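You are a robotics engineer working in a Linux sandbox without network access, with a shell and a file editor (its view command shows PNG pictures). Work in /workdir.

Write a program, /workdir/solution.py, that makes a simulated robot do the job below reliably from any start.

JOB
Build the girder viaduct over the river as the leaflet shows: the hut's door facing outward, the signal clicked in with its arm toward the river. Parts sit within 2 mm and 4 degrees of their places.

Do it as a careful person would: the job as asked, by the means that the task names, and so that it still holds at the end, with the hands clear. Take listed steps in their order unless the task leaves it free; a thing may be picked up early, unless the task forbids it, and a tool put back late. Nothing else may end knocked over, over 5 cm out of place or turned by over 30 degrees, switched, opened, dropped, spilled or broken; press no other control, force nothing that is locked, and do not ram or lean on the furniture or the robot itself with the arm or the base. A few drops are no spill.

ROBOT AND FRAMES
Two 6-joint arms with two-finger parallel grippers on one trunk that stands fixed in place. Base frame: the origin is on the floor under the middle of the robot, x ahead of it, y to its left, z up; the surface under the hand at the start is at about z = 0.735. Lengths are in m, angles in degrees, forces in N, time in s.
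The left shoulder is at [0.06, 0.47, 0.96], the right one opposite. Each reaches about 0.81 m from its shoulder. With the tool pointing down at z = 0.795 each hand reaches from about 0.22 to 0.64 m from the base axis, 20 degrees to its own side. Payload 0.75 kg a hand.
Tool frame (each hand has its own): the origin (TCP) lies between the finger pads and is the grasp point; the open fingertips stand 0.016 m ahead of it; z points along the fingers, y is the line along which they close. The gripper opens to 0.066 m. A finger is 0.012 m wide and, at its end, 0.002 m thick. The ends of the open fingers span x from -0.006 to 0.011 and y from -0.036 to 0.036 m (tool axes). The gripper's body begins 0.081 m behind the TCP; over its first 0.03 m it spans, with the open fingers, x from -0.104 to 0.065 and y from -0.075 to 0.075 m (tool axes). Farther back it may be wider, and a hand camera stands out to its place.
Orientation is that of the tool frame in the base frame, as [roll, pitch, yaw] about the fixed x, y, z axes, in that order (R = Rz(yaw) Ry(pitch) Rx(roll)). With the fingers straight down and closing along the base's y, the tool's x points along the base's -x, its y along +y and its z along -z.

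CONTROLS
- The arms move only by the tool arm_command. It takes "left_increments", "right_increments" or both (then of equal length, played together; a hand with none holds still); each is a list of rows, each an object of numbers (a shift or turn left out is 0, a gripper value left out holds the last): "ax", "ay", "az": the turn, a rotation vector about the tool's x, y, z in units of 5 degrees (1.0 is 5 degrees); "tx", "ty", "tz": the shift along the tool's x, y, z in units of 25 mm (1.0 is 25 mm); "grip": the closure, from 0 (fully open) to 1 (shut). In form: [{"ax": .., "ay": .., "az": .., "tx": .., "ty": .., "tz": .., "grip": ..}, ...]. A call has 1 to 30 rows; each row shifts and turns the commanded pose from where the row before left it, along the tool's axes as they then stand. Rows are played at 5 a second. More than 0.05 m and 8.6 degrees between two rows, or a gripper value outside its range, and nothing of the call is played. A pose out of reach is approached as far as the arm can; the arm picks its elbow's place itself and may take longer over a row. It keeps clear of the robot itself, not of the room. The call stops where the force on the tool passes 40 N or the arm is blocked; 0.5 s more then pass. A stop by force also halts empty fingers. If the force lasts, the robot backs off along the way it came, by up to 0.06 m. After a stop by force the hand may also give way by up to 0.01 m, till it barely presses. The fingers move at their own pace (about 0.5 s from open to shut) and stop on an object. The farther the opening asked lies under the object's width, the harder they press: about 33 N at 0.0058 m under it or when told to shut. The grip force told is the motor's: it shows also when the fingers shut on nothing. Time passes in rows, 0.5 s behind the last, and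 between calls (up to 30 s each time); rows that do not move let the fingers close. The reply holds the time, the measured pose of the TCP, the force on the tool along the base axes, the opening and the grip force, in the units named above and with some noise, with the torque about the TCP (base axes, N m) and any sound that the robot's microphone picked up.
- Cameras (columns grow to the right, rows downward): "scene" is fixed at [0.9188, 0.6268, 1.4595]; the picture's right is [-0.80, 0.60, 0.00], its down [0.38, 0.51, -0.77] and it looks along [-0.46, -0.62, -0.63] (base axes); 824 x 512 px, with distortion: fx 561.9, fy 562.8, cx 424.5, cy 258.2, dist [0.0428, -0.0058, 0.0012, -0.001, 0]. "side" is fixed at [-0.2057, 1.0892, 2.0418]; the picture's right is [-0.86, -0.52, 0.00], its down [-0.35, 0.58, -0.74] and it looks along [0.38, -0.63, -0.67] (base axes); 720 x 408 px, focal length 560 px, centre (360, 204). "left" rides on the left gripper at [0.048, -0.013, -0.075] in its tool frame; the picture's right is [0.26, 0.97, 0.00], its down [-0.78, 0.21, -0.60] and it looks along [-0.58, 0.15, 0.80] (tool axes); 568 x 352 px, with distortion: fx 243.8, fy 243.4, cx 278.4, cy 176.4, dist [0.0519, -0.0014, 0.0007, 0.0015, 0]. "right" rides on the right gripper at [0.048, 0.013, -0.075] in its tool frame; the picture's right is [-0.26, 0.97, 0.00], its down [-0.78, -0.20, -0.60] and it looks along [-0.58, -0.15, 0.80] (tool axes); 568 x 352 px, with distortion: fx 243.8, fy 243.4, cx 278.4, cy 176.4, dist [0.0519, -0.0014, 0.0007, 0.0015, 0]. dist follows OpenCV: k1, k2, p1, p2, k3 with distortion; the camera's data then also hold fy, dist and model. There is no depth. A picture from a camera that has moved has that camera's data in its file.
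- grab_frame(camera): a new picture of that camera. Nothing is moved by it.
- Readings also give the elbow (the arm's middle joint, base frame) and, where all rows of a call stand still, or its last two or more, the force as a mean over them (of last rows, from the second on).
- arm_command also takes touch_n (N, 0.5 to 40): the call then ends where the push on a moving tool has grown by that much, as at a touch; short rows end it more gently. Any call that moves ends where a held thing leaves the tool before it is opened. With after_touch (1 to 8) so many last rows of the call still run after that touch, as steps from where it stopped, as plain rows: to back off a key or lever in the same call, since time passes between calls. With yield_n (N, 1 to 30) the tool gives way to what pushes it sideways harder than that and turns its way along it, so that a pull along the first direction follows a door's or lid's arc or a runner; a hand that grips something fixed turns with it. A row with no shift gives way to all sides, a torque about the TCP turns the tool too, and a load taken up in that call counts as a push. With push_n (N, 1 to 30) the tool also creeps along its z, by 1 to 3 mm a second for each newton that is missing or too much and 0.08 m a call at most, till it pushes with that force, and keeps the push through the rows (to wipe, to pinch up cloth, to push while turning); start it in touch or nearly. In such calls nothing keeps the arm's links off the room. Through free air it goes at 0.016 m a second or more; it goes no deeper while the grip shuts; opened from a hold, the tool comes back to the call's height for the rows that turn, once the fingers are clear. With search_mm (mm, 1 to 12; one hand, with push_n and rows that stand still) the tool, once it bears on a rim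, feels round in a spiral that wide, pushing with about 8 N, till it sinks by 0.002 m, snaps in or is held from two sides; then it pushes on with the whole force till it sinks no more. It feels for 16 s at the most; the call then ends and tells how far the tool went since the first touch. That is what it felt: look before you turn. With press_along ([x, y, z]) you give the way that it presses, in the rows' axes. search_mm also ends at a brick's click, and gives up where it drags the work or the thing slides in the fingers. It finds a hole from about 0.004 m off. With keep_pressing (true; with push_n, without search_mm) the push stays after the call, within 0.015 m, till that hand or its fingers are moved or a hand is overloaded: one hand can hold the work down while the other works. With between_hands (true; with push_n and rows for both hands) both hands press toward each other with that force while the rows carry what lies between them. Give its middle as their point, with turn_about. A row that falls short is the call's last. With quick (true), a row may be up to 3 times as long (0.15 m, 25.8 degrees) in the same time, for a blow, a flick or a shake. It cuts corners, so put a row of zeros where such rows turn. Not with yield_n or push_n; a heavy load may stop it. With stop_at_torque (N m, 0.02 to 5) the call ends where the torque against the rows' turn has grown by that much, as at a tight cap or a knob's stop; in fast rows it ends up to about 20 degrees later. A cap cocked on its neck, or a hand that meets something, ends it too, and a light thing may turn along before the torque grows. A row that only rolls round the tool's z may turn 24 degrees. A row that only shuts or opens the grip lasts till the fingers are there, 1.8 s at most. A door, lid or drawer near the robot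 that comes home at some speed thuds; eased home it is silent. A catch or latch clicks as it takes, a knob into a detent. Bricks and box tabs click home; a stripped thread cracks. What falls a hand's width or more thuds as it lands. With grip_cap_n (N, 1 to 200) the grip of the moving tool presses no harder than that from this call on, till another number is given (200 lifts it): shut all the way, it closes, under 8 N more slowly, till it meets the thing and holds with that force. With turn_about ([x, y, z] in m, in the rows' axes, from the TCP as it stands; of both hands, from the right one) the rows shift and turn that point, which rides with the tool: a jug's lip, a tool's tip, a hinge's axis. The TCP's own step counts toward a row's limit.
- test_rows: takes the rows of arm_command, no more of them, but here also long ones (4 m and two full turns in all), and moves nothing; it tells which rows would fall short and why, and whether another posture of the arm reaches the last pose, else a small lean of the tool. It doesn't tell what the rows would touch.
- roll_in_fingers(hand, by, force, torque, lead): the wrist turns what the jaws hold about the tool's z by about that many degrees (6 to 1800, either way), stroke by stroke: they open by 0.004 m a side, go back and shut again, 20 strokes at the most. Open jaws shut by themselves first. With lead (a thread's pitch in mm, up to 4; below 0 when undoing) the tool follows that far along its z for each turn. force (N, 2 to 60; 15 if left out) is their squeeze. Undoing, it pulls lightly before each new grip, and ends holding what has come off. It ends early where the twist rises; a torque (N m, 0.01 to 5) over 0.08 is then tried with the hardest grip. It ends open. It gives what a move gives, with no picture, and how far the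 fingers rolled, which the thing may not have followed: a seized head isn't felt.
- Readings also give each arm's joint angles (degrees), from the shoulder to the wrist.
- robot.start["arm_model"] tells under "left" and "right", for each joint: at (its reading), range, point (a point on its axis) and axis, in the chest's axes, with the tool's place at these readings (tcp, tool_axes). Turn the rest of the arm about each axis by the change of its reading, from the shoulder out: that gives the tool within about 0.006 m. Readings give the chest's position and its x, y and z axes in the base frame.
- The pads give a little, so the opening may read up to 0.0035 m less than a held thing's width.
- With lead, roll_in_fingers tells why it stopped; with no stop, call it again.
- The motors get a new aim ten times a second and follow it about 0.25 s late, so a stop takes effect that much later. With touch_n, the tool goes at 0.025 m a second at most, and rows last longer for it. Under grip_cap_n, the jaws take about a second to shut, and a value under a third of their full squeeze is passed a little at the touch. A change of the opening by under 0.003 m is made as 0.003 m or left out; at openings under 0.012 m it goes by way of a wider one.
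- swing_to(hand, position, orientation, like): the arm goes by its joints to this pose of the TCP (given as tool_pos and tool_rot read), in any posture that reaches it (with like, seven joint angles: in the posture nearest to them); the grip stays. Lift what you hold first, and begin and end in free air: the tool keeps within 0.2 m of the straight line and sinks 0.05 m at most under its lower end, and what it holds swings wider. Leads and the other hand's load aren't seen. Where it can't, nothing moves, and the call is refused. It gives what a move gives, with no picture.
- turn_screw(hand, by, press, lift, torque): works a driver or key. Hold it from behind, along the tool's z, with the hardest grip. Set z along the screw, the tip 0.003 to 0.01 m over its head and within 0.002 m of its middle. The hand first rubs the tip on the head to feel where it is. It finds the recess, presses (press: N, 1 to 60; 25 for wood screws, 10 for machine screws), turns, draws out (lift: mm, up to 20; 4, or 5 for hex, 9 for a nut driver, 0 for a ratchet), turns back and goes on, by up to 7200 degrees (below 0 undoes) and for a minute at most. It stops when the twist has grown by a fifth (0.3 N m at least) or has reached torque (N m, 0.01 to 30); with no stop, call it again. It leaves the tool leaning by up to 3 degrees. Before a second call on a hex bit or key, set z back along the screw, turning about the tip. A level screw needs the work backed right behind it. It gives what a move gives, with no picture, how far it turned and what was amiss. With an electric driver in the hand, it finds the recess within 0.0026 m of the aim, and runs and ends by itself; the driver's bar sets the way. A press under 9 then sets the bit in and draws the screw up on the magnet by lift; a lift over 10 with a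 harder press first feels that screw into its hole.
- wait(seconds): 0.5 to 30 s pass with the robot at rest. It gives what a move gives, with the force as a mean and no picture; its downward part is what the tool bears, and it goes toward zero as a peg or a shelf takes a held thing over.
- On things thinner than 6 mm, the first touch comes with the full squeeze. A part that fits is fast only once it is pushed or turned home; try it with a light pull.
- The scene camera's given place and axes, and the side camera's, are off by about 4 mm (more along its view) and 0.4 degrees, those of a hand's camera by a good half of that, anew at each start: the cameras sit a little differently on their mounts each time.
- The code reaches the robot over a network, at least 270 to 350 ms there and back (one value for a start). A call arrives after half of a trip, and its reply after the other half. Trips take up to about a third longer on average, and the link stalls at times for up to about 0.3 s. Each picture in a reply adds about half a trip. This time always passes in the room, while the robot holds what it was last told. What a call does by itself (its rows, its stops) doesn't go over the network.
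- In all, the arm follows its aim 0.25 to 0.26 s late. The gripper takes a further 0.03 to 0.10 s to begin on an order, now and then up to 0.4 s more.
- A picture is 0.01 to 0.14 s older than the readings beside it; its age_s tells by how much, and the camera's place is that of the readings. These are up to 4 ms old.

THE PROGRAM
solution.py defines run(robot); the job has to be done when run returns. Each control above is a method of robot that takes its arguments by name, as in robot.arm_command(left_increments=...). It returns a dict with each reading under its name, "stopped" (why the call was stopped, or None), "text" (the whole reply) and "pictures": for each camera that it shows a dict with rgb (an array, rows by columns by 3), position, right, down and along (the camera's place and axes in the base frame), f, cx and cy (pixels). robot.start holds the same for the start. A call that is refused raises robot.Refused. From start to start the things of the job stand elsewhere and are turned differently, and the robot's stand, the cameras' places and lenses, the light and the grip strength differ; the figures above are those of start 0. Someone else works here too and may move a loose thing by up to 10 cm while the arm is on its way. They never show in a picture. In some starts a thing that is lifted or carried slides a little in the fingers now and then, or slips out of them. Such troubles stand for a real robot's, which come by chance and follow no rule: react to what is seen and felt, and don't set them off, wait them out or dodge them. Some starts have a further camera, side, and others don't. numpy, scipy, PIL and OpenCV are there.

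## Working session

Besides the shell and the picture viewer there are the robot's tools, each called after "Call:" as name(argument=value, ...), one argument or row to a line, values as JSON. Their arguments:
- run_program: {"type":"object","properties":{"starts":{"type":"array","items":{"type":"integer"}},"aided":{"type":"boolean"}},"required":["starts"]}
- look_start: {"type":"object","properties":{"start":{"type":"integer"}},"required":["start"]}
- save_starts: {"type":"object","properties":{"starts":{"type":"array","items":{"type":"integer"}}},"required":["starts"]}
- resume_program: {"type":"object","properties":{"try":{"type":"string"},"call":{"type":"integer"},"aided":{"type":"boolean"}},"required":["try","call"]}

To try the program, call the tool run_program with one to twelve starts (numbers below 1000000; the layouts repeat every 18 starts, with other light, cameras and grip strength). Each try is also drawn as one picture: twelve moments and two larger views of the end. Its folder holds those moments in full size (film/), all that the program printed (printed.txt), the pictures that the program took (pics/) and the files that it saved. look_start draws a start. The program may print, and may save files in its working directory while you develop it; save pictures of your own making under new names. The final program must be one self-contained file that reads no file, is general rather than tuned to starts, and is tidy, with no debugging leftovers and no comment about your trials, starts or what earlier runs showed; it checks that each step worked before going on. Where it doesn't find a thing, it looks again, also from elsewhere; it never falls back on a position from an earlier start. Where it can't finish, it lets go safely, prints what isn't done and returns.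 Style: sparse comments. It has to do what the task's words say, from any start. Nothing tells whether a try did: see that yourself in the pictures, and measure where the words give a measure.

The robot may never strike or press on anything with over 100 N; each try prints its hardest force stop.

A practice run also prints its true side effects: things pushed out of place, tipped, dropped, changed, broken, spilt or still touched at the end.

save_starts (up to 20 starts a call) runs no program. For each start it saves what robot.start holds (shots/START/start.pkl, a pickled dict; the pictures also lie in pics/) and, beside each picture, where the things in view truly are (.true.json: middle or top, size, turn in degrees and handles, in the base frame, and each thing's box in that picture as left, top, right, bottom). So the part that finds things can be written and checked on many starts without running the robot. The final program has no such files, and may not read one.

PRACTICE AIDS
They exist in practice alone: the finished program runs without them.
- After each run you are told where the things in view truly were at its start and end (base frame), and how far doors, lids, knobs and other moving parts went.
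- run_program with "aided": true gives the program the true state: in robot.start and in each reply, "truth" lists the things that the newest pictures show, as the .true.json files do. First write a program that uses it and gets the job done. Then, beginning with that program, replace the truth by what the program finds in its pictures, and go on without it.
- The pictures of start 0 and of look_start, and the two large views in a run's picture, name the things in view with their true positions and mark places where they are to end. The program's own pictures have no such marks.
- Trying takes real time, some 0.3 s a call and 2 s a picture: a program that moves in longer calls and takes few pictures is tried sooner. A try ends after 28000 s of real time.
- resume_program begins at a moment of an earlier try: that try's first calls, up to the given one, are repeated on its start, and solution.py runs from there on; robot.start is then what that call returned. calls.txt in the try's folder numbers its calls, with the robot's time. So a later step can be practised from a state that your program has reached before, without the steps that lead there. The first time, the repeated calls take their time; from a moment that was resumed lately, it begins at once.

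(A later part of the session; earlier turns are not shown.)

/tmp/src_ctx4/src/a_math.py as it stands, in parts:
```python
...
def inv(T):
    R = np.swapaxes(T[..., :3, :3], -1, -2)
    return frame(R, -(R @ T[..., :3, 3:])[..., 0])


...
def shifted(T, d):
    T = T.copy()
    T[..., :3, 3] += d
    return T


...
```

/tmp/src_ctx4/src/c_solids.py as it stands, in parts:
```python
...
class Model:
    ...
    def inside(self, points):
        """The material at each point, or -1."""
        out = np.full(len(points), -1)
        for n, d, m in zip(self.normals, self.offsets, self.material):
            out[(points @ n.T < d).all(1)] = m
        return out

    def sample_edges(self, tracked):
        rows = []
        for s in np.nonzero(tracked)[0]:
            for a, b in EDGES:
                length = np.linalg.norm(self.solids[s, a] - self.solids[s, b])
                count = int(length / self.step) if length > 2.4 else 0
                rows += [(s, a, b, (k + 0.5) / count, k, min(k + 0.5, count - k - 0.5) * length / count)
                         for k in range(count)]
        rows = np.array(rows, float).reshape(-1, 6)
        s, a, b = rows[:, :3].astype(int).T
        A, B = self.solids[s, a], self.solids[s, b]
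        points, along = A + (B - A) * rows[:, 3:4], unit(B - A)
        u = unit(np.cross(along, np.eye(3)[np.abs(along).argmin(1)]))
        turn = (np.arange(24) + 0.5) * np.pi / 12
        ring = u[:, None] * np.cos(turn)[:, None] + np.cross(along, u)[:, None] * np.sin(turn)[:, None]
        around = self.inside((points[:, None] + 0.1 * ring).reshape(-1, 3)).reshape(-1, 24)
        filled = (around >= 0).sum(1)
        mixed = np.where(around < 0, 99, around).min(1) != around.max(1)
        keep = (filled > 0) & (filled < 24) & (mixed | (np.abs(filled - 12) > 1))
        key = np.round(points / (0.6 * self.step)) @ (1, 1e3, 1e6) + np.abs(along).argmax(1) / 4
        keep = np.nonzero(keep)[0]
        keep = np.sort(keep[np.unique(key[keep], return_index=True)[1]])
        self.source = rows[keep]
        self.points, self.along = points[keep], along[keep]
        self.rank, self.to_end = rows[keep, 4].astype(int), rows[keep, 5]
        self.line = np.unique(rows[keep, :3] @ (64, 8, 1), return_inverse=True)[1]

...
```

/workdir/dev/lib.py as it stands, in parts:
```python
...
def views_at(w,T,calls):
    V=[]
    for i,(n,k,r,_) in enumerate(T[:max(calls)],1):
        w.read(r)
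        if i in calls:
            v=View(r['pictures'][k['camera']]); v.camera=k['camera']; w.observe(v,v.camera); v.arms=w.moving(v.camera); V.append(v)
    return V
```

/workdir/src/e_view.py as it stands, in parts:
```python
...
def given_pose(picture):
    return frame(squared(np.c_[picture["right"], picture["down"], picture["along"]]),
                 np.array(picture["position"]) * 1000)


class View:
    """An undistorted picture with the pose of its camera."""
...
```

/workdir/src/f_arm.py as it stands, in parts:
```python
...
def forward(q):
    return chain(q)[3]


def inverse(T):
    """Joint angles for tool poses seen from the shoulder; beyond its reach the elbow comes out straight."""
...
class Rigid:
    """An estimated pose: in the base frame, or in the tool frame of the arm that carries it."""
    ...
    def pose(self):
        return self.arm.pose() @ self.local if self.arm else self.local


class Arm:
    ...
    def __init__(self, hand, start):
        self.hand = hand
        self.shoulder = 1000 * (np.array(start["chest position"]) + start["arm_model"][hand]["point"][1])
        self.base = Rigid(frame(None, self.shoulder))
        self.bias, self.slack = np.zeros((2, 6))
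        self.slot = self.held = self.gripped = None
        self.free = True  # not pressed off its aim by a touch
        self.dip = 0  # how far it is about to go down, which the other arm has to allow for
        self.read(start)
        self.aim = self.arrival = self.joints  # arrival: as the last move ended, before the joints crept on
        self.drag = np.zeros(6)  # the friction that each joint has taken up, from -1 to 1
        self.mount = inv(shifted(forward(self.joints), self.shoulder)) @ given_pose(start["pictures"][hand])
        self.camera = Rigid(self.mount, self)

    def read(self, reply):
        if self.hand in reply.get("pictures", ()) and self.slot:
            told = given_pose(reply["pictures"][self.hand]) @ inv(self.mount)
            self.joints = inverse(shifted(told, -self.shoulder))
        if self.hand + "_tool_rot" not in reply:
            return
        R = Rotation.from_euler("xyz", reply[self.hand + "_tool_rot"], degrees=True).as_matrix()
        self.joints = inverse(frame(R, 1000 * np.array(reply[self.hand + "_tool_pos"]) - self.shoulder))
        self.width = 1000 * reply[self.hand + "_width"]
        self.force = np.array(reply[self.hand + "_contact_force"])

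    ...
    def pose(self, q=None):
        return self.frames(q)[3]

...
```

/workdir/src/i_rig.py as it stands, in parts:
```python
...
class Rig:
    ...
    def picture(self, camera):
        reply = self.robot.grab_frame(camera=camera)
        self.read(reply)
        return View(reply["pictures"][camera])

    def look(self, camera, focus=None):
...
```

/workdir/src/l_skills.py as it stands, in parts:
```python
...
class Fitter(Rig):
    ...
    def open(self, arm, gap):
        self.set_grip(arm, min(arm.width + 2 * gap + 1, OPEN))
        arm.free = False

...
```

```bash
cd /workdir; cat dev/pk.py; grep -n "PLAN\|IN \|TROUBLE" runs/022_start7/log.txt | tail -12 | cut -c1-200
```

```text
import sys,re
# pk.py run a b : one line per peck
d,a,b=sys.argv[1],int(sys.argv[2]),int(sys.argv[3]); line=''
for l in open('/workdir/runs/%s/log.txt'%d):
    p=l.split(None,3)
    if len(p)<4 or not p[0].isdigit() or not a<=int(p[0])<=b: continue
    t=p[3].strip(); w=t.split()
    if w[0]=='top':
        if 'P[' in line or 'L[' in line: print(line); line=''
        line+=' %s T[%s]'%(p[0],' '.join(w[4:7]))
    elif w[0]=='proud': line+=' P[%s| %s]'%(w[1],' '.join(w[2:]))
    elif w[0] in('8.5',): line+=' L[%s]'%' '.join(w[1:3])
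    elif w[0]=='2.5': line+=' (%s)'%' '.join(w[1:4])
    elif w[0]=='look' or w[0][0].isdigit(): pass
    else:
        if line: print(line); line=''
        print(p[0],t[:150])
print(line)
588: 712  1525 2073 IN short deck after 1
592: 715  1530 2080 PLAN [13] hut  l w30 c[0, 0, 21] > lean 0 tilt 20 lee 24 gap 7 cost 0.8
596: 726  1556 2103 PLAN [13] hut  l w31 c[0, 0, 20] > lean 0 tilt 20 lee 24 gap 7 cost 0.0
608: 737  1581 2136 IN hut after 1
612: 740  1586 2147 PLAN [14] signal  l w4 c[0, 0, 60] > r w14 c[0, 0, 17] > lean 0 tilt 40 lee 17 gap 7 cost 11.5
616: 749  1607 2175 PLAN [14] signal  l w3 c[0, 0, 60] > r w14 c[0, 0, 17] > lean 0 tilt 40 lee 17 gap 7 cost 11.2
621: 765  1650 2243 PLAN [14] signal  r w13 c[0, 1, 17] > lean 0 tilt 40 lee 16 gap 7 cost 0.7
767: 917  1890 2669 TROUBLE the signal does not go in
768: 917  1890 2669 PLAN [14] signal  r w13 c[1, 1, 17] > lean 0 tilt 41 lee 17 gap 7 cost 7.7
917:1072  2125 3080 TROUBLE the signal does not go in
918:1072  2125 3082 PLAN [14] signal  r w13 c[1, 1, 20] > lean 0 tilt 43 lee 18 gap 7 cost 14.8
995:1153  2255 3324 IN signal after 10
```

```bash
cd /workdir; python dev/pk.py 022_start7 765 1160 | sed 's/T\[[^]]*\]//g' | cut -c1-130
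```

```text
765 PLAN [14] signal  r w13 c[0, 1, 17] > lean 0 tilt 40 lee 16 gap 7 cost 0.7
 770  L[0.0 -0.1] (0.9 0.0 6.0)
 776  L[0.0 -0.6] (1.2 -0.2 5.9)
 782  L[-0.3 -1.0] (0.5 -1.2 5.9)
 792  L[-0.4 0.6] (0.7 0.0 5.8)
 799  L[-0.6 -0.4] (0.2 -0.4 5.7)
 806  L[-0.4 -0.6] (0.4 -0.1 5.7)
 813  L[-0.8 -1.1] (0.1 -0.8 5.8)
 820  L[-0.5 -0.1] (-0.4 0.9 5.0)
 827  L[-0.7 -0.8] (0.7 0.1 6.1)
 834  L[-0.4 -0.8] (0.3 -0.5 5.8)
 841  L[-0.1 -0.8] (0.2 -0.8 6.1)
 848  L[0.1 -0.2] (1.2 0.5 5.7)
 855  L[-0.1 -0.8] (0.3 -0.4 5.2)
 862  L[0.1 0.4] (-0.0 -0.1 6.0)
 869  L[-0.3 -2.0] (0.7 -1.2 5.9)
 876  L[0.3 1.1] (0.3 0.6 5.2)
 883  L[0.1 -0.4] (0.9 -0.2 6.0)
 890  894  898  L[-0.6 -0.5] (0.0 -0.5 5.9)
 905  L[-0.4 -0.8] (0.6 -0.7 5.8)
 912  L[0.2 -0.6] (0.7 -0.5 6.0)
917 TROUBLE the signal does not go in
917 PLAN [14] signal  r w13 c[1, 1, 17] > lean 0 tilt 41 lee 17 gap 7 cost 7.7
 922  L[-0.6 -0.7] (0.7 0.3 5.8)
 928  L[0.5 -0.4] (3.1 1.5 9.6)
 934  L[-1.1 -1.1] (0.4 0.2 6.6)
 944  L[0.4 -0.8] (1.2 -0.6 5.9)
 951  L[1.0 1.4] (0.3 0.7 5.6)
 958  L[-0.6 -0.4] (1.9 0.9 5.8)
 965  L[1.0 0.7] (1.5 0.8 5.8)
 972  L[1.6 0.4] (1.8 -0.7 6.0)
 979  L[0.3 0.1] (0.3 0.1 5.8)
 986  L[-0.7 -0.6] (-0.1 0.1 5.2)
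 993  L[0.1 -0.5] (0.9 -0.5 5.6)
 1000  1004  L[0.5 -0.2] (0.6 -0.3 5.3)
 1011  L[0.3 -0.2] (1.1 0.3 5.6)
 1018  L[-0.1 -0.7] (0.6 -0.7 5.8)
 1025  L[-0.1 -0.9] (0.9 -0.5 5.7)
 1032  L[-0.8 0.1] (0.3 0.1 5.7)
 1039  L[-0.7 0.5] (0.2 -0.3 5.5)
 1046  L[-0.0 -0.6] (0.7 -0.5 5.7)
 1053  L[0.1 -0.5] (0.7 -0.9 5.8)
 1060  L[-1.1 -0.7] (0.3 -0.7 5.8)
 1067  L[0.1 -0.2] (0.8 -0.3 5.6)
1072 TROUBLE the signal does not go in
1072 PLAN [14] signal  r w13 c[1, 1, 20] > lean 0 tilt 43 lee 18 gap 7 cost 14.8
 1077  L[-0.2 -1.0] (0.5 -0.6 5.8)
 1083  L[0.0 -0.9] (0.4 -0.5 6.1)
 1089  L[-0.5 -0.4] (0.1 -0.3 5.8)
 1099  L[-0.7 -0.4] (-0.2 0.8 5.1)
 1106  L[-0.7 -0.5] (0.0 0.5 5.7)
 1113  L[-0.3 0.3] (0.0 0.6 5.5)
 1120  L[-2.5 -2.0] (0.1 0.1 5.7)
 1127  L[-1.2 -1.6] (0.3 -0.6 6.0)
 1134  L[-0.3 -0.7] (0.8 0.1 6.2)
 1141  L[-0.8 -1.0] (-1.2 0.4 2.5) P[2.43| -0.3 -0.6 2.4 0.4 0.1 0.5]
1148 press 8 [ 0.1  0.2 -0.1 -0.1 -0.2  0.8] [-0.   0.9  0.8  1.2 -0.4  0. ] -0.5 1.0 -1.3 0.6 0.1 -0.4 [2.4 1.6 8.2]
1149 press 12 [-0.   0.1  0.1 -0.2 -0.5  0.8] [-0.   1.3  1.2  1.8 -0.5  0. ] -0.5 0.8 -1.4 0.7 0.2 -0.2 [ 1.5  1.1 12.1]
1150 press 16 [-0.2  0.   0.1  0.1 -0.8  1. ] [-0.   1.7  1.6  2.4 -0.7  0. ] -0.4 0.6 -1.4 1.1 0.5 -0.5 [ 6.   7.2 16.7]
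1151 press 20 [-0.2 -0.   0.1  0.2 -0.8  1.1] [-0.   2.1  2.   3.  -0.9  0. ] -0.7 0.4 -1.4 1.3 0.6 -0.7 [ 8.1  5.6 18.6]
1152 HEARD snap
1152 press 24 [-0.2 -0.   0.1  0.8 -1.1  0.3] [-0.   2.6  2.4  3.6 -1.1  0. ] -1.5 0.5 -2.6 1.1 1.0 -0.4 [10.7  7.3 20.2]
1153 IN signal after 10
1158 misfit 0.2 0.0 -0.5 -0.6 -0.2 0.5
1158 dumped s15
```

```bash
cd /workdir; cat src/d_parts.py; cat dev/dry.py | head -60
```

```text
# ---------------------------------------------------------------- the kit

MAT, TABLE = 744.0, 735.0
SIDES = (-1, 1)
GAUGE = 14  # girders, slots and pin holes lie this far from the middle line
POCKETS = {  # middle, rim height and size, in the river scene's frame
    "hut": ((-158, -47, 36), (30.5, 20.5)), "near abutment": ((-158, 0, 36), (38.5, 52.5)),
    "tall pier": ((-62, 0, 10), (22.5, 46.5)), "low pier": ((62, 0, 26), (22.5, 46.5)),
    "signal": ((158, -47, 36), (14.5, 14.5)), "far abutment": ((158, 0, 36), (38.5, 52.5)),
}
POCKET_DEPTH = 6
HOLDER = (-240, -65, 0)  # the signal's, on the board


def river_scene():
    profile = [(-186, 36), (-128, 36), (-92, 10), (14, 10), (42, 26), (90, 26), (128, 36), (186, 36)]
    pieces = [(box(372, 124, (0, 4)), "black")]
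    for (x0, z0), (x1, z1) in zip(profile, profile[1:]):
        skin, y = "water" if z0 == z1 == 10 else "grass", -62
        for (u, v, _), (length, width) in POCKETS.values():
            if x0 < u < x1:
                xs, ys = about(u, length), about(v, width)
                pieces += [(box((x0, x1), (y, ys[0]), (4, z0)), skin), (box((x0, xs[0]), ys, (4, z0)), skin),
                           (box((xs[1], x1), ys, (4, z0)), skin),
                           (box(xs, ys, (3, z0 - POCKET_DEPTH + 0.1)), "mud" if skin == "water" else "plaster")]
                y = ys[1]
        rest = box((x0, x1), (y, 62), (4, z0))
        rest[5::2, 2] = z1
        pieces.append((rest, skin))
    for x, y, z, r in ((-166, 52, 36, 6.5), (-112, 50, 24, 6), (-120, -47, 30, 5), (30, -50, 19, 5.5),
                       (108, 52, 31, 7), (150, 50, 36, 6.5)):
        pieces.append((loft(about(x, 2.2 * r), about(y, 2.2 * r), z - 3, about(x, 1.3 * r), about(y, 1.3 * r), z + 1.5 * r),
                       "bush", False))
    return pieces


def rim(x, y, length, width, height):
    return [piece for s in SIDES for piece in (
        (box(about(x, length + 7), about(y + s * (width / 2 + 1.75), 3.5), (0, height)), "wood"),
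        (box(about(x + s * (length / 2 + 1.75), 3.5), about(y, width), (0, height)), "wood"))]


def baseboard():
    """The mat with its holders and cleats, in the river scene's frame."""
    pieces = [(box(760, (-205, 315), (TABLE - MAT, -1)), "wood"), (box(752, (-201, 311), (-1, 0)), "mat")]
    for x, length in ((-140, 87), (0, 122), (140, 87)):
        pieces += rim(x, -160, length + 2.4, 10.4, 4) + rim(x, -112, length + 2.4, 10.4, 4)
    for s in SIDES:
        pieces += [(box(224, about(s * 66.5, 8), (0, 5)), "wood"), (box(about(s * 190.5, 8), 68, (0, 5)), "wood")]
    return pieces + rim(*HOLDER[:2], 16.4, 16.4, 6)


def leaflet():
    return [(loft(420, (116, 119), 0, 420, (281, 284), 246), "card"),
            (loft(330, (119, 290), 0, 330, (281, 290), 240), "card")]


def pier(height):
    seat = height - 6
    pieces = [(box(21.8, 45.8, (0, 9)), "stone"), (loft(20.6, 44.6, 9, 18.4, 42.4, seat - 5), "stone"),
              (box(28, 52, (seat - 5, seat)), "cap"), (box(28, 19, (seat, height)), "cap")]
    for s in SIDES:
        pieces += [(box(28, (s * 18.5, s * 26), (seat, height)), "cap"),
                   (box(1.2, about(s * GAUGE, 9), (seat, height - 1)), "cap")]
    return pieces


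def abutment():
    """Its step faces along x."""
    pieces = [(box(38, 52, (0, 40)), "stone"), (box((-19, 7), 52, (40, 66)), "stone"), (box((7, 19), 19, (40, 46)), "stone")]
    for s in SIDES:
        pieces += [(box((7, 19), (s * 18.5, s * 26), (40, 46)), "stone"), (box((-19, 7), (s * 21, s * 26), (66, 72)), "cap"),
                   (box(about(4 * s - 6, 3), 30, (66, 67.3)), "sleeper"),
                   (box((-19, 7), about(s * 8.75, 1), (67.3, 69.5)), "rail", False)]
    return pieces


def girder(length, paint):
    return [(box(length, 8, (0, 20)), paint), (box(2.8, 2.8, (20, 26)), paint)]


def deck(length, sleepers):
    pieces = [(box(length, 40, (0, 6)), "ballast")]
    for s in SIDES:
        pieces += [(box(length, (s * 20, s * 22), (0, 12)), "iron"), (box(4.8, about(s * GAUGE, 4.8), (-0.05, 6.05)), "black"),
                   (box(length, about(s * 8.75, 1), (7.2, 9.5)), "rail", False)]
    return pieces + [(box(about(8.0 * (k - (sleepers - 1) / 2), 3), 30, (6, 7.2)), "sleeper") for k in range(sleepers)]


def hut():
    """Its door faces along -y."""
    return [(box(30, 20, (0, 30)), "brick"), (loft(32, 22, 30, 32, 0.05, 38), "slate"),
            (box(about(10, 4), about(3, 4), (33, 43)), "brick"), (box((-11, -2), (-10.3, -10), (6, 27.5)), "door"),
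            (box((2.7, 12.3), (-10.3, -10), (15, 26.4)), "white"), (box((3.9, 11.1), (-10.4, -10), (16.2, 25.2)), "slate", False)]


def signal():
    """Its arm points along -x."""
    return [(box(14, 14, (0, 26)), "black"), (loft(5, 5, 26, 3.6, 3.6, 108), "white"),
            (loft(3.2, 3.2, 108, 0.2, 0.2, 118), "black"), (box((-22.3, 7), (-3.5, -2), (96, 102)), "red"),
            (box((-18.2, -15), (-3.6, -1.9), (95.9, 102.1)), "white")]


def finger(side):
    """One finger of a shut gripper, in the tool's frame."""
    def section(z):
        t = (16 - z) / 58
        return -1.6 - 21.6 * t, 8.4 + 11.6 * t, (side * 6.24 * t, side * (3.5 + 17 * t))

    tip, fork, waist, root = (section(z) for z in (16, -6, -42, -54))
    solids = [loft(fork[:2], fork[2], -6, tip[:2], tip[2], 16),
              loft((waist[0], -13.7), waist[2], -42, (fork[0], 3.1), fork[2], -6),
              loft((10, waist[1]), waist[2], -42, (3.1, fork[1]), fork[2], -6),
              loft((root[0], -19), root[2], -54, (waist[0], -13.7), waist[2], -42),
              loft((15, 29), (side * 6, side * 25), -50, (10, 21.5), (side * 5.5, side * 21.5), -41),
              box((19, 29), (side * 6.5, side * 25.5), (-58, -50)), box((-28, 22), (side * 7, side * 26), (-81, -54))]
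    return [(solid, "finger", k < 3) for k, solid in enumerate(solids)]


def palm(side):
    """The gripper behind its fingers, in the tool's frame: rail, motor, camera and camera bracket."""
    return [(solid, "finger", False) for solid in (
        box((-28, 22), 152, (-105, -81)), box((-26, 26), 50, (-222, -105)),
        box((43, 66), about(-13 * side, 24), (-97, -69)), loft((-98, -26), 46, -150, (-105, -66), 46, -94))]


def link(length, thickness):
    return Model([(box((-25, length + 25), thickness, thickness), "finger", False)])


MODELS = {kind: Model(pieces) for kind, pieces in {
    "river scene": river_scene(), "tall pier": pier(72), "low pier": pier(56), "abutment": abutment(),
    "long girder": girder(122, "red"), "short girder": girder(87, "blue"), "long deck": deck(123, 14),
    "short deck": deck(87, 10), "hut": hut(), "signal": signal()}.items()}
MODELS.update(board=Model(baseboard(), 3), leaflet=Model(leaflet(), 5))
KIT = {"tall pier": 1, "low pier": 1, "abutment": 2, "long girder": 2, "short girder": 4, "long deck": 1,
       "short deck": 2, "hut": 1, "signal": 1}
TWINS = {kind: frame(rot(2, [0] if kind in ("abutment", "hut", "signal") else [0, np.pi])) for kind in KIT}
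HOLDS = {  # the axis along which the fingers close, the width there, and the points to pinch
    "abutment": [(1, 52, [(-6, 0, 56), (-6, 0, 44), (-8, 0, 30), (8, 0, 33), (0, 0, 16)]),
                 (0, 26, [(-6, y, 56) for y in (-13, 0, 13)]), (0, 38, [(0, y, z) for y in (-15, 15) for z in (16, 30)])],
    "hut": [(0, 30, [(0, 0, 21), (0, 0, 10)]), (1, 20, [(x, 0, z) for x in (-7, 0, 7) for z in (10, 21)])],
    "signal": [(axis, width, [(0, 0, z) for z in zs]) for axis in (0, 1) for width, zs in ((14, [17]), (4.5, [40, 60, 82]))],
}
for name, top in (("tall pier", 72), ("low pier", 56)):
    HOLDS[name] = [(0, 28, [(0, 0, top - 7)]), (1, 52, [(0, 0, top - 6.5)]), (1, 43.8, [(0, 0, 18)]),
                   (0, 19.5, [(0, y, z) for y in (-11, 11) for z in (18, top - 26)])]
for name, xs in (("long", (-50, -36, -24, -12, 0, 12, 24, 36, 50)), ("short", (-33, -22, -11, 0, 11, 22, 33))):
    HOLDS[name + " girder"] = [(1, 8, [(x, 0, 11) for x in xs]), (2, 20, [(x, 0, 10) for x in xs if abs(x) > 20])]
    HOLDS[name + " deck"] = [(1, 44, [(x, 0, 5.5) for x in xs])]
LEAFLET = [(kind, frame(rot(2, turn * DEG), place)) for kind, place, turn in [
    ("tall pier", (-62, 0, 4), 0), ("low pier", (62, 0, 20), 0), ("abutment", (-158, 0, 30), 0), ("abutment", (158, 0, 30), 180),
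    *[("long girder", (0, v, 70), 0) for v in (GAUGE, -GAUGE)],
    *[("short girder", (u, v, 70), 0) for u in (-106.8, 106.8) for v in (GAUGE, -GAUGE)],
    ("long deck", (0, 0, 90), 0), ("short deck", (-106.8, 0, 90), 0), ("short deck", (106.8, 0, 90), 0),
    ("hut", (-158, -47, 30), 0), ("signal", (158, -47, 30), 0)]]
BEARERS = {4: (0, 1), 5: (0, 1), 6: (0, 2), 7: (0, 2), 8: (1, 3), 9: (1, 3), 10: (4, 5), 11: (6, 7), 12: (8, 9)}  # by step
FINGERS = {s: Model(finger(s)) for s in SIDES}
PALMS = {"left": Model(palm(1)), "right": Model(palm(-1))}
UPPER_ARM, FOREARM = link(306, 70), link(300, 56)
COLUMN = Model([(box(150, 150, (-130, 40)), "finger", False)])


def filling(model):
    points = np.random.default_rng(0).uniform(model.low, model.high, (6000, 3))
    return points[model.inside(points) >= 0]


def resting_poses(kind):
    """The ways in which a part can lie, upright first, each with its centre over the origin and its angle of tipping."""
    centre = FILLING[kind].mean(0)
    corners = MODELS[kind].solids[MODELS[kind].material != MATERIALS.index("black") if "deck" in kind else ...].reshape(-1, 3)
    rests, downs = [], []
    for down in sorted(ConvexHull(corners).equations[:, :3], key=lambda n: n[2]):
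        R = Rotation.align_vectors([-UP], [down])[0].as_matrix()
        points = (corners - centre) @ R.T
        height = -points[:, 2].min()
        sole = ConvexHull(points[points[:, 2] < 0.05 - height, :2], qhull_options="QJ")
        tipping = np.arctan2(-sole.equations[:, 2].max(), height)
        if tipping > 3 * DEG and all(down @ known < 0.99 for known in downs):
            downs += list(TWINS[kind][:, :3, :3] @ down)
            rests.append((frame(R, height * UP - R @ centre), tipping))
    return rests


FILLING = {kind: filling(MODELS[kind]) for kind in KIT}
RESTS = {kind: resting_poses(kind) for kind in KIT}
exec(open('/workdir/dev/lib.py').read())
class Rb: pass
def setup(s):
    r=Rb(); r.start=start_of(s); rig=Rig(r); w=rig.world
    R=frame(rot(2,-np.pi/2),(*RIV[s],744)); w.river.local=R; w.board.local=R
    stamp(rig.clutter,Model([(box((440,640),(-160,40),(-9,55)),'finger',False)]),R)
    for t in truth(s):
        b=next((b for b in w.parts if b.kind==t['kind'] and b.local is None),None)
        if not b: continue
        yaw=(t['yaw']+(180 if b.kind=='abutment' else 0))*DEG
        if t['tilt']>30:
            up=(1,0,0); Rr=[T for T,a in RESTS[b.kind] if abs(T[2,0])>.9][0][:3,:3]
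            # long axis (part z) horizontal, pointing away from the mat
            Rr=rot(2,yaw if b.kind!='hut' else yaw)@Rr
            y=Rr[:,1]; Rr=rot(2,yaw+np.pi/2-np.arctan2(y[1],y[0]))@Rr
        else: Rr=rot(2,yaw)
        b.local=frame(Rr,t['p']-Rr@(b.model.middle-(0,0,5 if b.kind=='signal' else 0)))
    return rig
def describe(p):
    out=[]
    for arm,k,air in p.legs:
        G=p.poses[k]; c=apply(G,PINCH[None])[0]
        out.append('%s w%.0f c%s'%(arm.hand[0].upper(),p.widths[k],np.round(c).astype(int).tolist()))
    if p.legs:
        a0,k0,_=p.legs[0]; T=p.end@G; out.append('lean %.0f/%.0f tilt %.0f cam%+.0f lee %.0f'%(np.linalg.norm(offset(p.picks[a0].tools[k0],p.body.pose@p.poses[k0])[3:])/DEG,np.linalg.norm(offset(p.end,p.goal)[3:])/DEG,np.arccos(-T[2,2])/DEG,48*T[2,0],leeway(arm.solve(T))/DEG))
    return ' > '.join(out)
if __name__=='__main__':
  for s in map(int,sys.argv[1:]):
    rig=setup(s); w=rig.world; t0=time.time(); row=[]
    for kind,place in LEAFLET:
        goal=w.river.pose@place; t=time.time()
        C=[b for b in w.parts if b.kind==kind and b.step is None and b.local is not None]
        if not C: print(s,'no',kind); continue
        C.sort(key=lambda b:-(inv(w.river.pose)@b.pose)[0,3]*np.sign(place[0,3]))
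        for b in C:
            p=Plan(rig,b,goal@TWINS[kind],rig.terrain([b]))
            if np.isfinite(p.cost): break
        row.append('%d:%.0f'%(len(p.legs),p.cost))
        if p.cost>float(os.environ.get('V',1e5)): print(s,kind,place[:2,3],'from',(inv(w.river.pose)@b.pose)[:3,3].round(),'%.1f'%p.cost,describe(p),'%.1fs'%(time.time()-t),flush=True)
        b.local,b.step=goal,1
    print(s,' '.join(row),'%.0fs'%(time.time()-t0),flush=True)
```

```bash
cd /workdir; cp -r src /tmp/src_022; python - <<'EOF'
import re
def sub(f,a,b,n=1):
    s=open(f).read(); assert s.count(a)>=1,(f,a); assert n==0 or s.count(a)==n,(f,a,s.count(a)); open(f,"w").write(s.replace(a,b))
# thin ledges
sub("src/c_solids.py",'''        around = self.inside((points[:, None] + 0.1 * ring).reshape(-1, 3)).reshape(-1, 24)
        filled = (around >= 0).sum(1)
        mixed = np.where(around < 0, 99, around).min(1) != around.max(1)
        keep = (filled > 0) & (filled < 24) & (mixed | (np.abs(filled - 12) > 1))
''','''        keep = True
        for radius in (0.1, 2.5):  # no edges within a solid or a face, nor at a thin ledge
            around = self.inside((points[:, None] + radius * ring).reshape(-1, 3)).reshape(-1, 24)
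            filled = (around >= 0).sum(1)
            mixed = np.where(around < 0, 99, around).min(1) != around.max(1)
            keep &= (radius > 1 or (filled > 0) & (filled < 24)) & (mixed | (np.abs(filled - 12) > 1))
''')
# readings
sub("src/f_arm.py",'''        if self.hand in reply.get("pictures", ()) and self.slot:
            told = given_pose(reply["pictures"][self.hand]) @ inv(self.mount)
            self.joints = inverse(shifted(told, -self.shoulder))
        if self.hand + "_tool_rot" not in reply:
            return
''','')
sub("src/f_arm.py",'''        self.mount = inv(shifted(forward(self.joints), self.shoulder)) @ given_pose(start["pictures"][hand])
        self.camera = Rigid(self.mount, self)
''','''        self.camera = Rigid(inv(self.pose()) @ given_pose(start["pictures"][hand]), self)
''')
sub("src/i_rig.py",'''        reply = self.robot.grab_frame(camera=camera)
        self.read(reply)
        return View(reply["pictures"][camera])
''','''        self.read(self.robot.wait(seconds=0.5))
        return View(self.robot.grab_frame(camera=camera)["pictures"][camera])
''')
EOF
grep -n "linprog\|\.mount\b\|\.force\b" src/*.py dev/*.py | cut -c1-170
python - <<'EOF'
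import glob
old={};new={}
for d,g in (("/tmp/src_022",old),("/workdir/src",new)):
    for f in sorted(glob.glob(d+"/[a-d]_*.py")): exec(open(f).read(),g)
for k in old["MODELS"]: print(k,len(old["MODELS"][k].points),len(new["MODELS"][k].points))
print([len(old["FINGERS"][s].points) for s in (-1,1)],[len(new["FINGERS"][s].points) for s in (-1,1)])
EOF
```

```text
src/a_math.py:6:from scipy.optimize import linprog
src/f_arm.py:83:        self.force = np.array(reply[self.hand + "_contact_force"])
src/j_find.py:181:    best = linprog((1, 0, 0), -lifts, points[:, 2] - terrain.bare[terrain.cells(points)], bounds=[(-60, 60)] + 2 * [(-0.4, 0.4)])
src/l_skills.py:227:                LOG("   press", force, (arm.joints - rest) / DEG, force * lean / DEG, degs(offset(arm.pose(rest), arm.pose())), arm.force)  #dev
dev/lib.py:44:            a=w.arms[v.camera]; q=inverse(shifted(given_pose(p)@inv(a.mount),-a.shoulder)); v.pose=a.pose(q)@a.camera.local
river scene 4017 4017
tall pier 976 812
low pier 936 772
abutment 898 898
long girder 420 420
short girder 328 328
long deck 2260 2260
short deck 1668 1668
hut 429 381
signal 505 505
board 6224 6224
leaflet 982 982
[291, 291] [288, 288]
```

```bash
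cd /workdir; cat > dev/ed.py <<'EOF'
def sub(f,a,b,n=1):
    f="/workdir/src/"+f if "/" not in f else f
    s=open(f).read(); assert s.count(a)>=1,(f,a); assert n==0 or s.count(a)==n,(f,a,s.count(a)); open(f,"w").write(s.replace(a,b))
EOF
python - <<'EOF'
import sys; sys.path.insert(0,"dev")
from ed import sub
sub("c_solids.py",'''        keep = True
        for radius in (0.1, 2.5):  # no edges within a solid or a face, nor at a thin ledge
            around = self.inside((points[:, None] + radius * ring).reshape(-1, 3)).reshape(-1, 24)
            filled = (around >= 0).sum(1)
            mixed = np.where(around < 0, 99, around).min(1) != around.max(1)
            keep &= (radius > 1 or (filled > 0) & (filled < 24)) & (mixed | (np.abs(filled - 12) > 1))
''','''        around = np.array([self.inside((points[:, None] + r * ring).reshape(-1, 3)) for r in (0.1, 0.8, 2.5)]).reshape(3, -1, 24)
        filled = (around >= 0).sum(2)
        mixed = np.where(around < 0, 99, around).min(2) != around.max(2)
        shows = mixed | (np.abs(filled - 12) > 1)
        keep = (filled[0] > 0) & (filled[0] < 24) & shows[0] & (mixed[1] | shows[2])  # a thin ledge hardly shows
''')
sub("/workdir/dev/lib.py","        w.read(r)\n","        if n!='grab_frame': w.read(r)\n")
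import glob
old={};new={}
for d,g in (("/tmp/src_022",old),("/workdir/src",new)):
    for f in sorted(glob.glob(d+"/[a-d]_*.py")): exec(open(f).read(),g)
for k in old["MODELS"]: print(k,len(old["MODELS"][k].points),len(new["MODELS"][k].points))
print([len(old["FINGERS"][s].points) for s in (-1,1)],[len(new["FINGERS"][s].points) for s in (-1,1)])
EOF
cat src/j_find.py
```

```text
river scene 4017 4017
tall pier 976 812
low pier 936 772
abutment 898 898
long girder 420 420
short girder 328 328
long deck 2260 2260
short deck 1668 1668
hut 429 429
signal 505 505
board 6224 6224
leaflet 982 982
[291, 291] [288, 288]


# ---------------------------------------------------------------- finding the river scene

def grid(xs, ys, z):
    return np.stack(np.broadcast_arrays(xs[:, None], ys[None, :], z), -1).astype(float)


def river_guesses(view, cell=6):
    """Level poses at which a picture shows the river scene's pattern of grass and water."""
    span = np.arange(-35, 36) * cell
    xs, ys = np.arange(-100, 1200, cell), np.arange(-800, 800, cell)
    pixel, depth = view.project(grid(xs, ys, MAT + 25))
    shown = view.shows(pixel) & (depth > 50)
    tone = tone_of(view.colours(pixel))[..., 1:]
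    tone = np.float32(np.clip(tone - np.median(tone[shown], 0), -0.6, 0.6) * shown[..., None])
    plan = grid(span, span, 0.0)
    model = MODELS["river scene"]
    top = model.skin_normal[:, 2] > 0.5
    nearest = np.linalg.norm(plan[:, :, None, :2] - model.skin[top, :2], axis=-1).argmin(-1)
    margin = np.max(np.abs(plan[..., :2]) - model.high[:2], -1)
    pattern = TONES[np.where(margin < 0, model.skin_material[top][nearest], MATERIALS.index("mat"))][..., 1:]
    pattern = np.float32((pattern - pattern[margin < 24].mean(0)) * (margin < 24)[..., None])
    guesses = []
    for yaw in range(0, 360, 6):
        turned = cv2.warpAffine(pattern, cv2.getRotationMatrix2D((35, 35), yaw, 1), (71, 71))
        _, score, _, (j, i) = cv2.minMaxLoc(cv2.matchTemplate(tone, turned, cv2.TM_CCORR))
        guesses.append((score, frame(rot(2, yaw * DEG), (xs[i + 35], ys[j + 35], MAT))))
    scores = np.array([score for score, _ in guesses])
    peaks = np.nonzero((scores >= np.roll(scores, 1)) & (scores >= np.roll(scores, -1)))[0]
    return [guesses[k][1] for k in peaks[np.argsort(-scores[peaks])][:3]]


def lock_on_river(world, views):
    """Puts the river scene and its board where one of these pictures shows them best."""
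    doubt = spread((25, 25, 0.3), (0.05, 0.05, 3))
    trials = []
    for camera, view in views.items():
        for rank, guess in enumerate(river_guesses(view)):
            world.put(world.river, guess, doubt)
            trials.append(((world.track(view, camera, [world.river], np.inf) or 0) - 0.04 * rank, camera, guess))
    for share, camera, guess in sorted(trials, key=lambda t: -t[0])[:2]:
        world.put(world.river, guess, doubt)
        if (world.track(views[camera], camera, [world.river]) or 0) > 0.66:
            world.put(world.board, world.river.pose, spread((0.4, 0.4, 0.02), (0.01, 0.01, 0.15)), world.river)
            return True
    world.river.local = None
    return False


# ---------------------------------------------------------------- finding the parts

def likeness(tone, wanted, darker, lighter, slack):
    d = tone - wanted
    shade = np.maximum(np.maximum(d[..., 0] - lighter, -darker - d[..., 0]), 0)
    return np.exp(-0.5 * ((shade / 0.08) ** 2 + (d[..., 1] ** 2 + 0.6 * d[..., 2] ** 2) / slack ** 2))


class Clues:
    """Where a picture differs from what is known to be there, at half its size."""

    def __init__(self, world, view):
        self.view = view
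        stage = self.stage = Stage(view, world.still_life() + view.arms)
        pixels = grid(np.arange(0.5, view.size[1], 2), np.arange(0.5, view.size[0], 2), 0)[..., 1::-1]
        shape = pixels.shape[:2]
        depth, solid, side = stage.cast(pixels.reshape(-1, 2))
        material, expected = stage.material[solid].reshape(shape), stage.tones(solid, side).reshape(shape + (3,))
        tone = tone_of(cv2.resize(cv2.GaussianBlur(view.rgb, (0, 0), 0.7), shape[::-1], interpolation=cv2.INTER_AREA))
        rays = view.rays(pixels.reshape(-1, 2)) @ view.pose[:3, :3].T
        reach = (view.pose[2, 3] - TABLE) / np.maximum(-rays[:, 2], 1e-3)
        spot = apply(inv(world.board.pose), view.pose[:3, 3] + reach[:, None] * rays).reshape(shape + (3,))
        shown = view.shows(pixels)
        mat = (material == MATERIALS.index("mat")) & shown
        beyond = (material < 0) & ((np.abs(spot[..., 0]) > 750) | (spot[..., 1] < -232) | (spot[..., 1] > 450))
        table = (material < 0) & shown & ~beyond
        self.usable = mat.sum() > 500
        if not self.usable:
            return
        near = table & (np.abs(spot[..., 0]) < 520) & (spot[..., 1] > -215) & (spot[..., 1] < 330)
        cast = np.median(tone[mat], 0) - TONES[MATERIALS.index("mat")]
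        tone -= cast
        wooden = near & (tone[..., 1] > 0) & (tone[..., 2] < -0.05)
        expected[table] = np.median(tone[wooden], 0) if wooden.sum() > 50 else TONES[MATERIALS.index("table")]
        rough = np.sqrt(cv2.blur(cv2.Laplacian(tone[..., 0], cv2.CV_32F) ** 2, (3, 3)))
        smooth = np.exp(-(np.maximum(rough / np.median(rough[mat | wooden]) - 1.8, 0) / 1.5) ** 2)
        ground = (mat | table) * likeness(tone, expected, 0.6, 0.5, 0.04) * smooth + 1e-3
        light = cv2.GaussianBlur(ground * (tone - expected)[..., 0], (0, 0), 14) / cv2.GaussianBlur(ground, (0, 0), 14)
        tone[..., 0] -= np.clip(light, -0.6, 0.5)
        self.known = np.select([mat, table], [likeness(tone, expected, 0.22, 0.25, 0.028),
                                              likeness(tone, expected, 0.2, 0.2, 0.05) * (0.3 + 0.7 * smooth)],
                               likeness(tone, expected, 0.4, 0.4, 0.1))
        self.known[table & (view.rgb[view.index(pixels)].min(-1) > 200)] = 1
        blind = np.isin(material, [MATERIALS.index(name) for name in ("card", "finger")]) | beyond | ~shown
        self.blind = cv2.dilate(np.uint8(blind), np.ones((3, 3), np.uint8)) > 0
        self.depth = cv2.erode(np.float32(depth.reshape(shape)), np.ones((3, 3), np.uint8))
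        self.tone, self.maps = tone, {}

    def evidence(self, kind):
        """From -1 to 1: whether each pixel shows a part of this kind rather than what is known."""
        if kind not in self.maps:
            like = np.sqrt(np.max([likeness(self.tone, TONES[m], 0.95, 0.3, 0.045 + 0.2 * np.linalg.norm(TONES[m, 1:]))
                                   for m in np.unique(MODELS[kind].skin_material)], 0))
            self.maps[kind] = np.float16((1 - self.known) * (1.2 * like - 0.2) + self.known * (0.5 * like - 0.9))
        return self.maps[kind]

    def locate(self, points):
        """The place of each point in the maps, and the weight of the look at it: zero where it is hidden."""
        pixel, depth = self.view.project(points)
        rows, cols = self.view.index(pixel)
        at = np.int32(rows // 2 * self.depth.shape[1] + cols // 2)
        clear = (depth > 20) & (depth < self.depth.take(at) + 8) & ~self.blind.take(at)
        return at, clear * np.minimum(self.view.f / np.maximum(depth, 1), 1) ** 2


class Volume:
    """What several pictures tell about the space over a part of the table."""

    def __init__(self, clues, low, high, voxel=3.0):
        self.low, self.voxel = np.array(low, float), voxel
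        self.axes = [np.arange(a, b, voxel) for a, b in zip(low, high)]
        self.shape = np.array([len(axis) for axis in self.axes])
        self.filled, self.seen = np.zeros((2, self.shape.prod()), np.float32)
        self.looks = []
        for k in np.array_split(np.arange(len(self.seen), dtype=np.int32), 1 + len(self.seen) // 40000):
            points = np.stack([axis[i] for axis, i in zip(self.axes, np.unravel_index(k, self.shape))], -1)
            at, weight = map(np.array, zip(*(c.locate(points) for c in clues)))
            known = np.array([c.known.take(a) for c, a in zip(clues, at)])
            self.filled[k], self.seen[k] = (1 - 0.85 * known * (weight > 0)).prod(0), weight.sum(0)
            odd = (weight * known).sum(0) < 0.8 * self.seen[k]
            self.looks += [(c, k[use], a[use], np.float16(w[use])) for c, a, w in zip(clues, at, weight) for use in [odd & (w > 0)]]

    def evidence(self, kind):
        total = -0.7 * self.seen
        for c, k, at, weight in self.looks:
            total[k] += weight * (np.float32(c.evidence(kind).take(at)) + 0.7)
        return total / (self.seen + 0.05)

    def index(self, points):
        k = np.clip((points - self.low) / self.voxel + 0.5, 0, self.shape - 1).astype(np.int32)
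        return (k[..., 0] * self.shape[1] + k[..., 1]) * self.shape[2] + k[..., 2]

    def hunches(self, kind, spots, count):
        """For each way of lying, the poses over these spots at which such a part best fills what is unexplained."""
        model, evidence, crowd = MODELS[kind], self.evidence(kind), self.filled * (self.seen > 0)
        halo = model.skin + 7 * model.skin_normal
        halo = halo[depth_in(model.solids, halo) < -5]
        found = []
        for n, (rest, tipping) in enumerate(RESTS[kind]):
            inner, outer = apply(rest, model.skin[:70] - 1.5 * model.skin_normal[:70]), apply(rest, halo)
            outer = outer[outer[:, 2] > 2][:50]
            core = np.sort(inner[:, 2])[5:50:8, None] * UP
            first = evidence[self.index(spots[:, None] + core)].mean(1)
            likely = spots[np.argsort(-first)[:min(1200, (first > -0.15).sum())]]
            if not len(likely) or tipping < 6 * DEG and n != 1:
                continue
            step = min(15, 500 / model.radius)
            turns = rot(2, np.arange(0, 360 / (len(TWINS[kind]) if abs(rest[2, 2]) > 0.9 else 1), step) * DEG)
            score = np.array([evidence[self.index(likely[:, None] + inner @ R.T)].mean(1)
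                              - 0.6 * crowd[self.index(likely[:, None] + outer @ R.T)].mean(1) for R in turns])
            best = score.max(0)
            for _ in range(count + 2):
                k = best.argmax()
                if best[k] < -0.3:
                    break
                yaws = [score[:, k].argmax()]
                for other in np.argsort(-score[:, k]):
                    if score[other, k] > best[k] - 0.12 and all(abs(other - y) % (len(turns) - 1) * step > 40 for y in yaws):
                        yaws.append(other)
                found += [(score[y, k] - 0.03 * (n > 0), frame(turns[y], likely[k]) @ rest) for y in yaws[:4]]
                best[np.linalg.norm(likely - likely[k], axis=1) < 22] = -9
        return sorted(found, key=lambda f: -f[0])


def settled(kind, T, terrain):
    """This pose, lowered and tilted till the part lies on what is under it."""
    points, centre = apply(T, PART_STUDS[kind]), apply(T, FILLING[kind]).mean(0)
    points = points[points[:, 2] < points[:, 2].min() + 12]
    arm = points - centre
    lifts = np.c_[np.ones(len(arm)), arm[:, 1], -arm[:, 0]]
    best = linprog((1, 0, 0), -lifts, points[:, 2] - terrain.bare[terrain.cells(points)], bounds=[(-60, 60)] + 2 * [(-0.4, 0.4)])
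    if best.x is None:
        return T
    return nudged(T, carry(T[:3, 3] - centre) @ np.r_[0, 0, best.x, 0])


class Fit:
    """A part laid on the edges in the pictures that show it best, and how well they bear it out."""

    def __init__(self, kind, T, clues, terrain, rng):
        self.kind, self.pose, self.merit, self.support, self.colour = kind, T, -1e9, 0, 0
        model = MODELS[kind]
        skin = model.skin[:150] - model.skin_normal[:150]
        sights = sorted(clues, key=lambda c: -c.locate(apply(T, skin[:30]))[1].sum())[:4]
        points = apply(T, PART_STUDS[kind])
        ground = terrain.bare[terrain.cells(points)]
        cov = spread((3, 3, 0.5), (0.7, 0.7, 6))
        if np.ptp(ground) < 1 or abs(np.quantile(ground, 0.4) - MAT) < 0.5 and ground.max() < MAT + 7:
            T = shifted(T, (np.quantile(ground, 0.4) - points[:, 2].min()) * UP)
        else:
            T, cov = settled(kind, T, terrain), spread((3, 3, 2.5), (4, 4, 6))

        def edges():
            return [e for e in (Edges(Stage(c.view, [(model, T)], c.stage), model, T) for c in sights) if len(e)]

        groups = edges()
        if sum(map(len, groups)) < 20:
            return
        total = sweep(groups, T[:3, 3], cov, rng, 160)[0][0]
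        T = nudged(T, total)
        for reach, widths in ((4, (1.8, 1.3)), (2.5, (1, 0.8))):
            groups, d = [e.measure(reach) for e in edges()], np.zeros(6)
            for width in widths:
                fits = [(e.jacobian, *e.information(e.jacobian @ d, width)) for e in groups]
                H = np.linalg.inv(cov) + sum(J.T @ (J * weight[:, None]) for J, weight, _ in fits)
                d = np.linalg.solve(H, sum(J.T @ (weight * target) for J, weight, target in fits) - np.linalg.solve(cov, total))
            T, total = nudged(T, d), total + d
        mass = sum(e.contrast.sum() for e in groups)
        looks = [(c.evidence(kind).take(at), weight) for c in clues for at, weight in [c.locate(apply(T, skin))]]
        self.pose = T
        self.support = sum(e.match(e.jacobian @ d, 0.8)[0] @ e.contrast for e in groups) / (mass + 3)
        self.colour = sum(value @ weight for value, weight in looks) / (sum(weight.sum() for _, weight in looks) + 1)
        self.merit = (self.support - 0.45 + 0.25 * (self.colour - 0.3)) * np.sqrt(mass)

    def lookalikes(self):
        """Other poses that a picture could confuse with this one."""
        if "deck" in self.kind or "girder" in self.kind:
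            return [self.pose @ frame(None, (s * 8, 0, 0)) for s in SIDES]
        centre = apply(self.pose, FILLING[self.kind]).mean(0)
        turns = range(45, 360, 45) if self.kind == "signal" else (90, 180, 270)
        poses = [frame(R, centre - R @ centre) @ self.pose for R in rot(2, np.array(turns) * DEG)]
        if self.pose[2, 2] < 0.7:
            poses += [self.pose @ frame(rot(2, turn * DEG)) for turn in (90, 180, 270)]
        return poses

    def overlaps(self, other):
        pairs = ((self, other), (other, self))
        return np.linalg.norm((self.pose - other.pose)[:3, 3]) < 130 and any(
            (MODELS[a.kind].inside(apply(inv(a.pose) @ b.pose, FILLING[b.kind][:200])) >= 0).mean() > 0.15 for a, b in pairs)


def allot(fits, lost, found):
    """The best fits that do not overlap, one for each lost part at most."""
    chosen = {}
    for fit in sorted(fits, key=lambda f: -f.merit):
        body = next((b for b in lost if b.kind == fit.kind and b not in chosen), None)
        if body and fit.merit > 0 and not any(fit.overlaps(other) for other in found + list(chosen.values())):
            chosen[body] = fit
    return chosen


def find_parts(world, views, terrain, low, high, sure):
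    """Looks between these corners for the parts whose places are not known; puts those that it is sure of, and gives the others' best fits."""
    clues = [c for c in (Clues(world, view) for view in views) if c.usable]
    lost = [b for b in world.parts if b.local is None]
    found = [b for b in world.parts if b.local is not None]
    volume = Volume(clues, (*low, TABLE + 1.5), (*high, MAT + 100))
    spots = grid(np.arange(low[0], high[0], 4), np.arange(low[1], high[1], 4), 0).reshape(-1, 3)
    spots = spots[apply(inv(world.board.pose), spots)[:, 1] > -228]
    spots[:, 2] = cv2.erode(terrain.bare, np.ones((5, 5), np.uint8))[terrain.cells(spots)]
    fits = []
    for kind in dict.fromkeys(b.kind for b in lost):
        count = sum(b.kind == kind for b in lost)
        hunches = [T for _, T in volume.hunches(kind, spots, count)][:4 * count + (4 if len(lost) > 5 else 14)]
        if kind == "signal":
            hunches.append(world.board.pose @ frame(None, HOLDER))
        fits += [Fit(kind, T, clues, terrain, world.rng) for T in hunches]
    doubtful = list(allot(fits, lost, found).values())
    doubtful += [max(rivals, key=lambda f: f.merit) for kind in KIT for fit in doubtful if kind != fit.kind and kind[-4:] == fit.kind[-4:]
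                 for rivals in [[f for f in fits if f.kind == kind and f.overlaps(fit)]] if rivals]
    for fit in doubtful:
        fits += [Fit(fit.kind, T, clues, terrain, world.rng) for T in fit.lookalikes()]
    chosen = allot(fits, lost, found)
    FITS[:] = [fits, chosen]  #dev
    for body, fit in chosen.items():
        if fit.support > sure and fit.colour > 0:
            world.put(body, fit.pose, spread(0.8, 1.2), world.river)
    return [fit for body, fit in chosen.items() if body.local is None]


def strange_things(world, views):
    """A height map that takes any wide patch of the table which was not seen bare to be taken up by something."""
    points = grid(*(CORNER[k] + 4 * CELL * (np.arange(CELLS[k] // 4) + 0.5) for k in (0, 1)), TABLE + 1)
    bare, seen = np.zeros((2,) + points.shape[:2])
    for clue in (Clues(world, view) for view in views):
        if clue.usable:
            at, weight = clue.locate(points)
            bare += weight * clue.known.take(at)
            seen += weight
    local = apply(inv(world.board.pose), points)
    beside = (np.abs(local[..., 0]) > 385) & (local[..., 1] > -232)
    odd = np.uint8(beside & (bare < 0.3 * seen + 0.01))
    for body in world.parts:
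        if body.local is not None:
            odd[tuple(cell // 4 for cell in Terrain.cells(apply(body.pose, FILLING[body.kind])))] = 0
    odd = cv2.morphologyEx(odd, cv2.MORPH_OPEN, cv2.getStructuringElement(cv2.MORPH_ELLIPSE, (7, 7)))
    odd = cv2.morphologyEx(odd, cv2.MORPH_CLOSE, cv2.getStructuringElement(cv2.MORPH_ELLIPSE, (7, 7)))
    return np.kron(odd, np.ones((4, 4), np.float32)) * (TABLE + 75)
```

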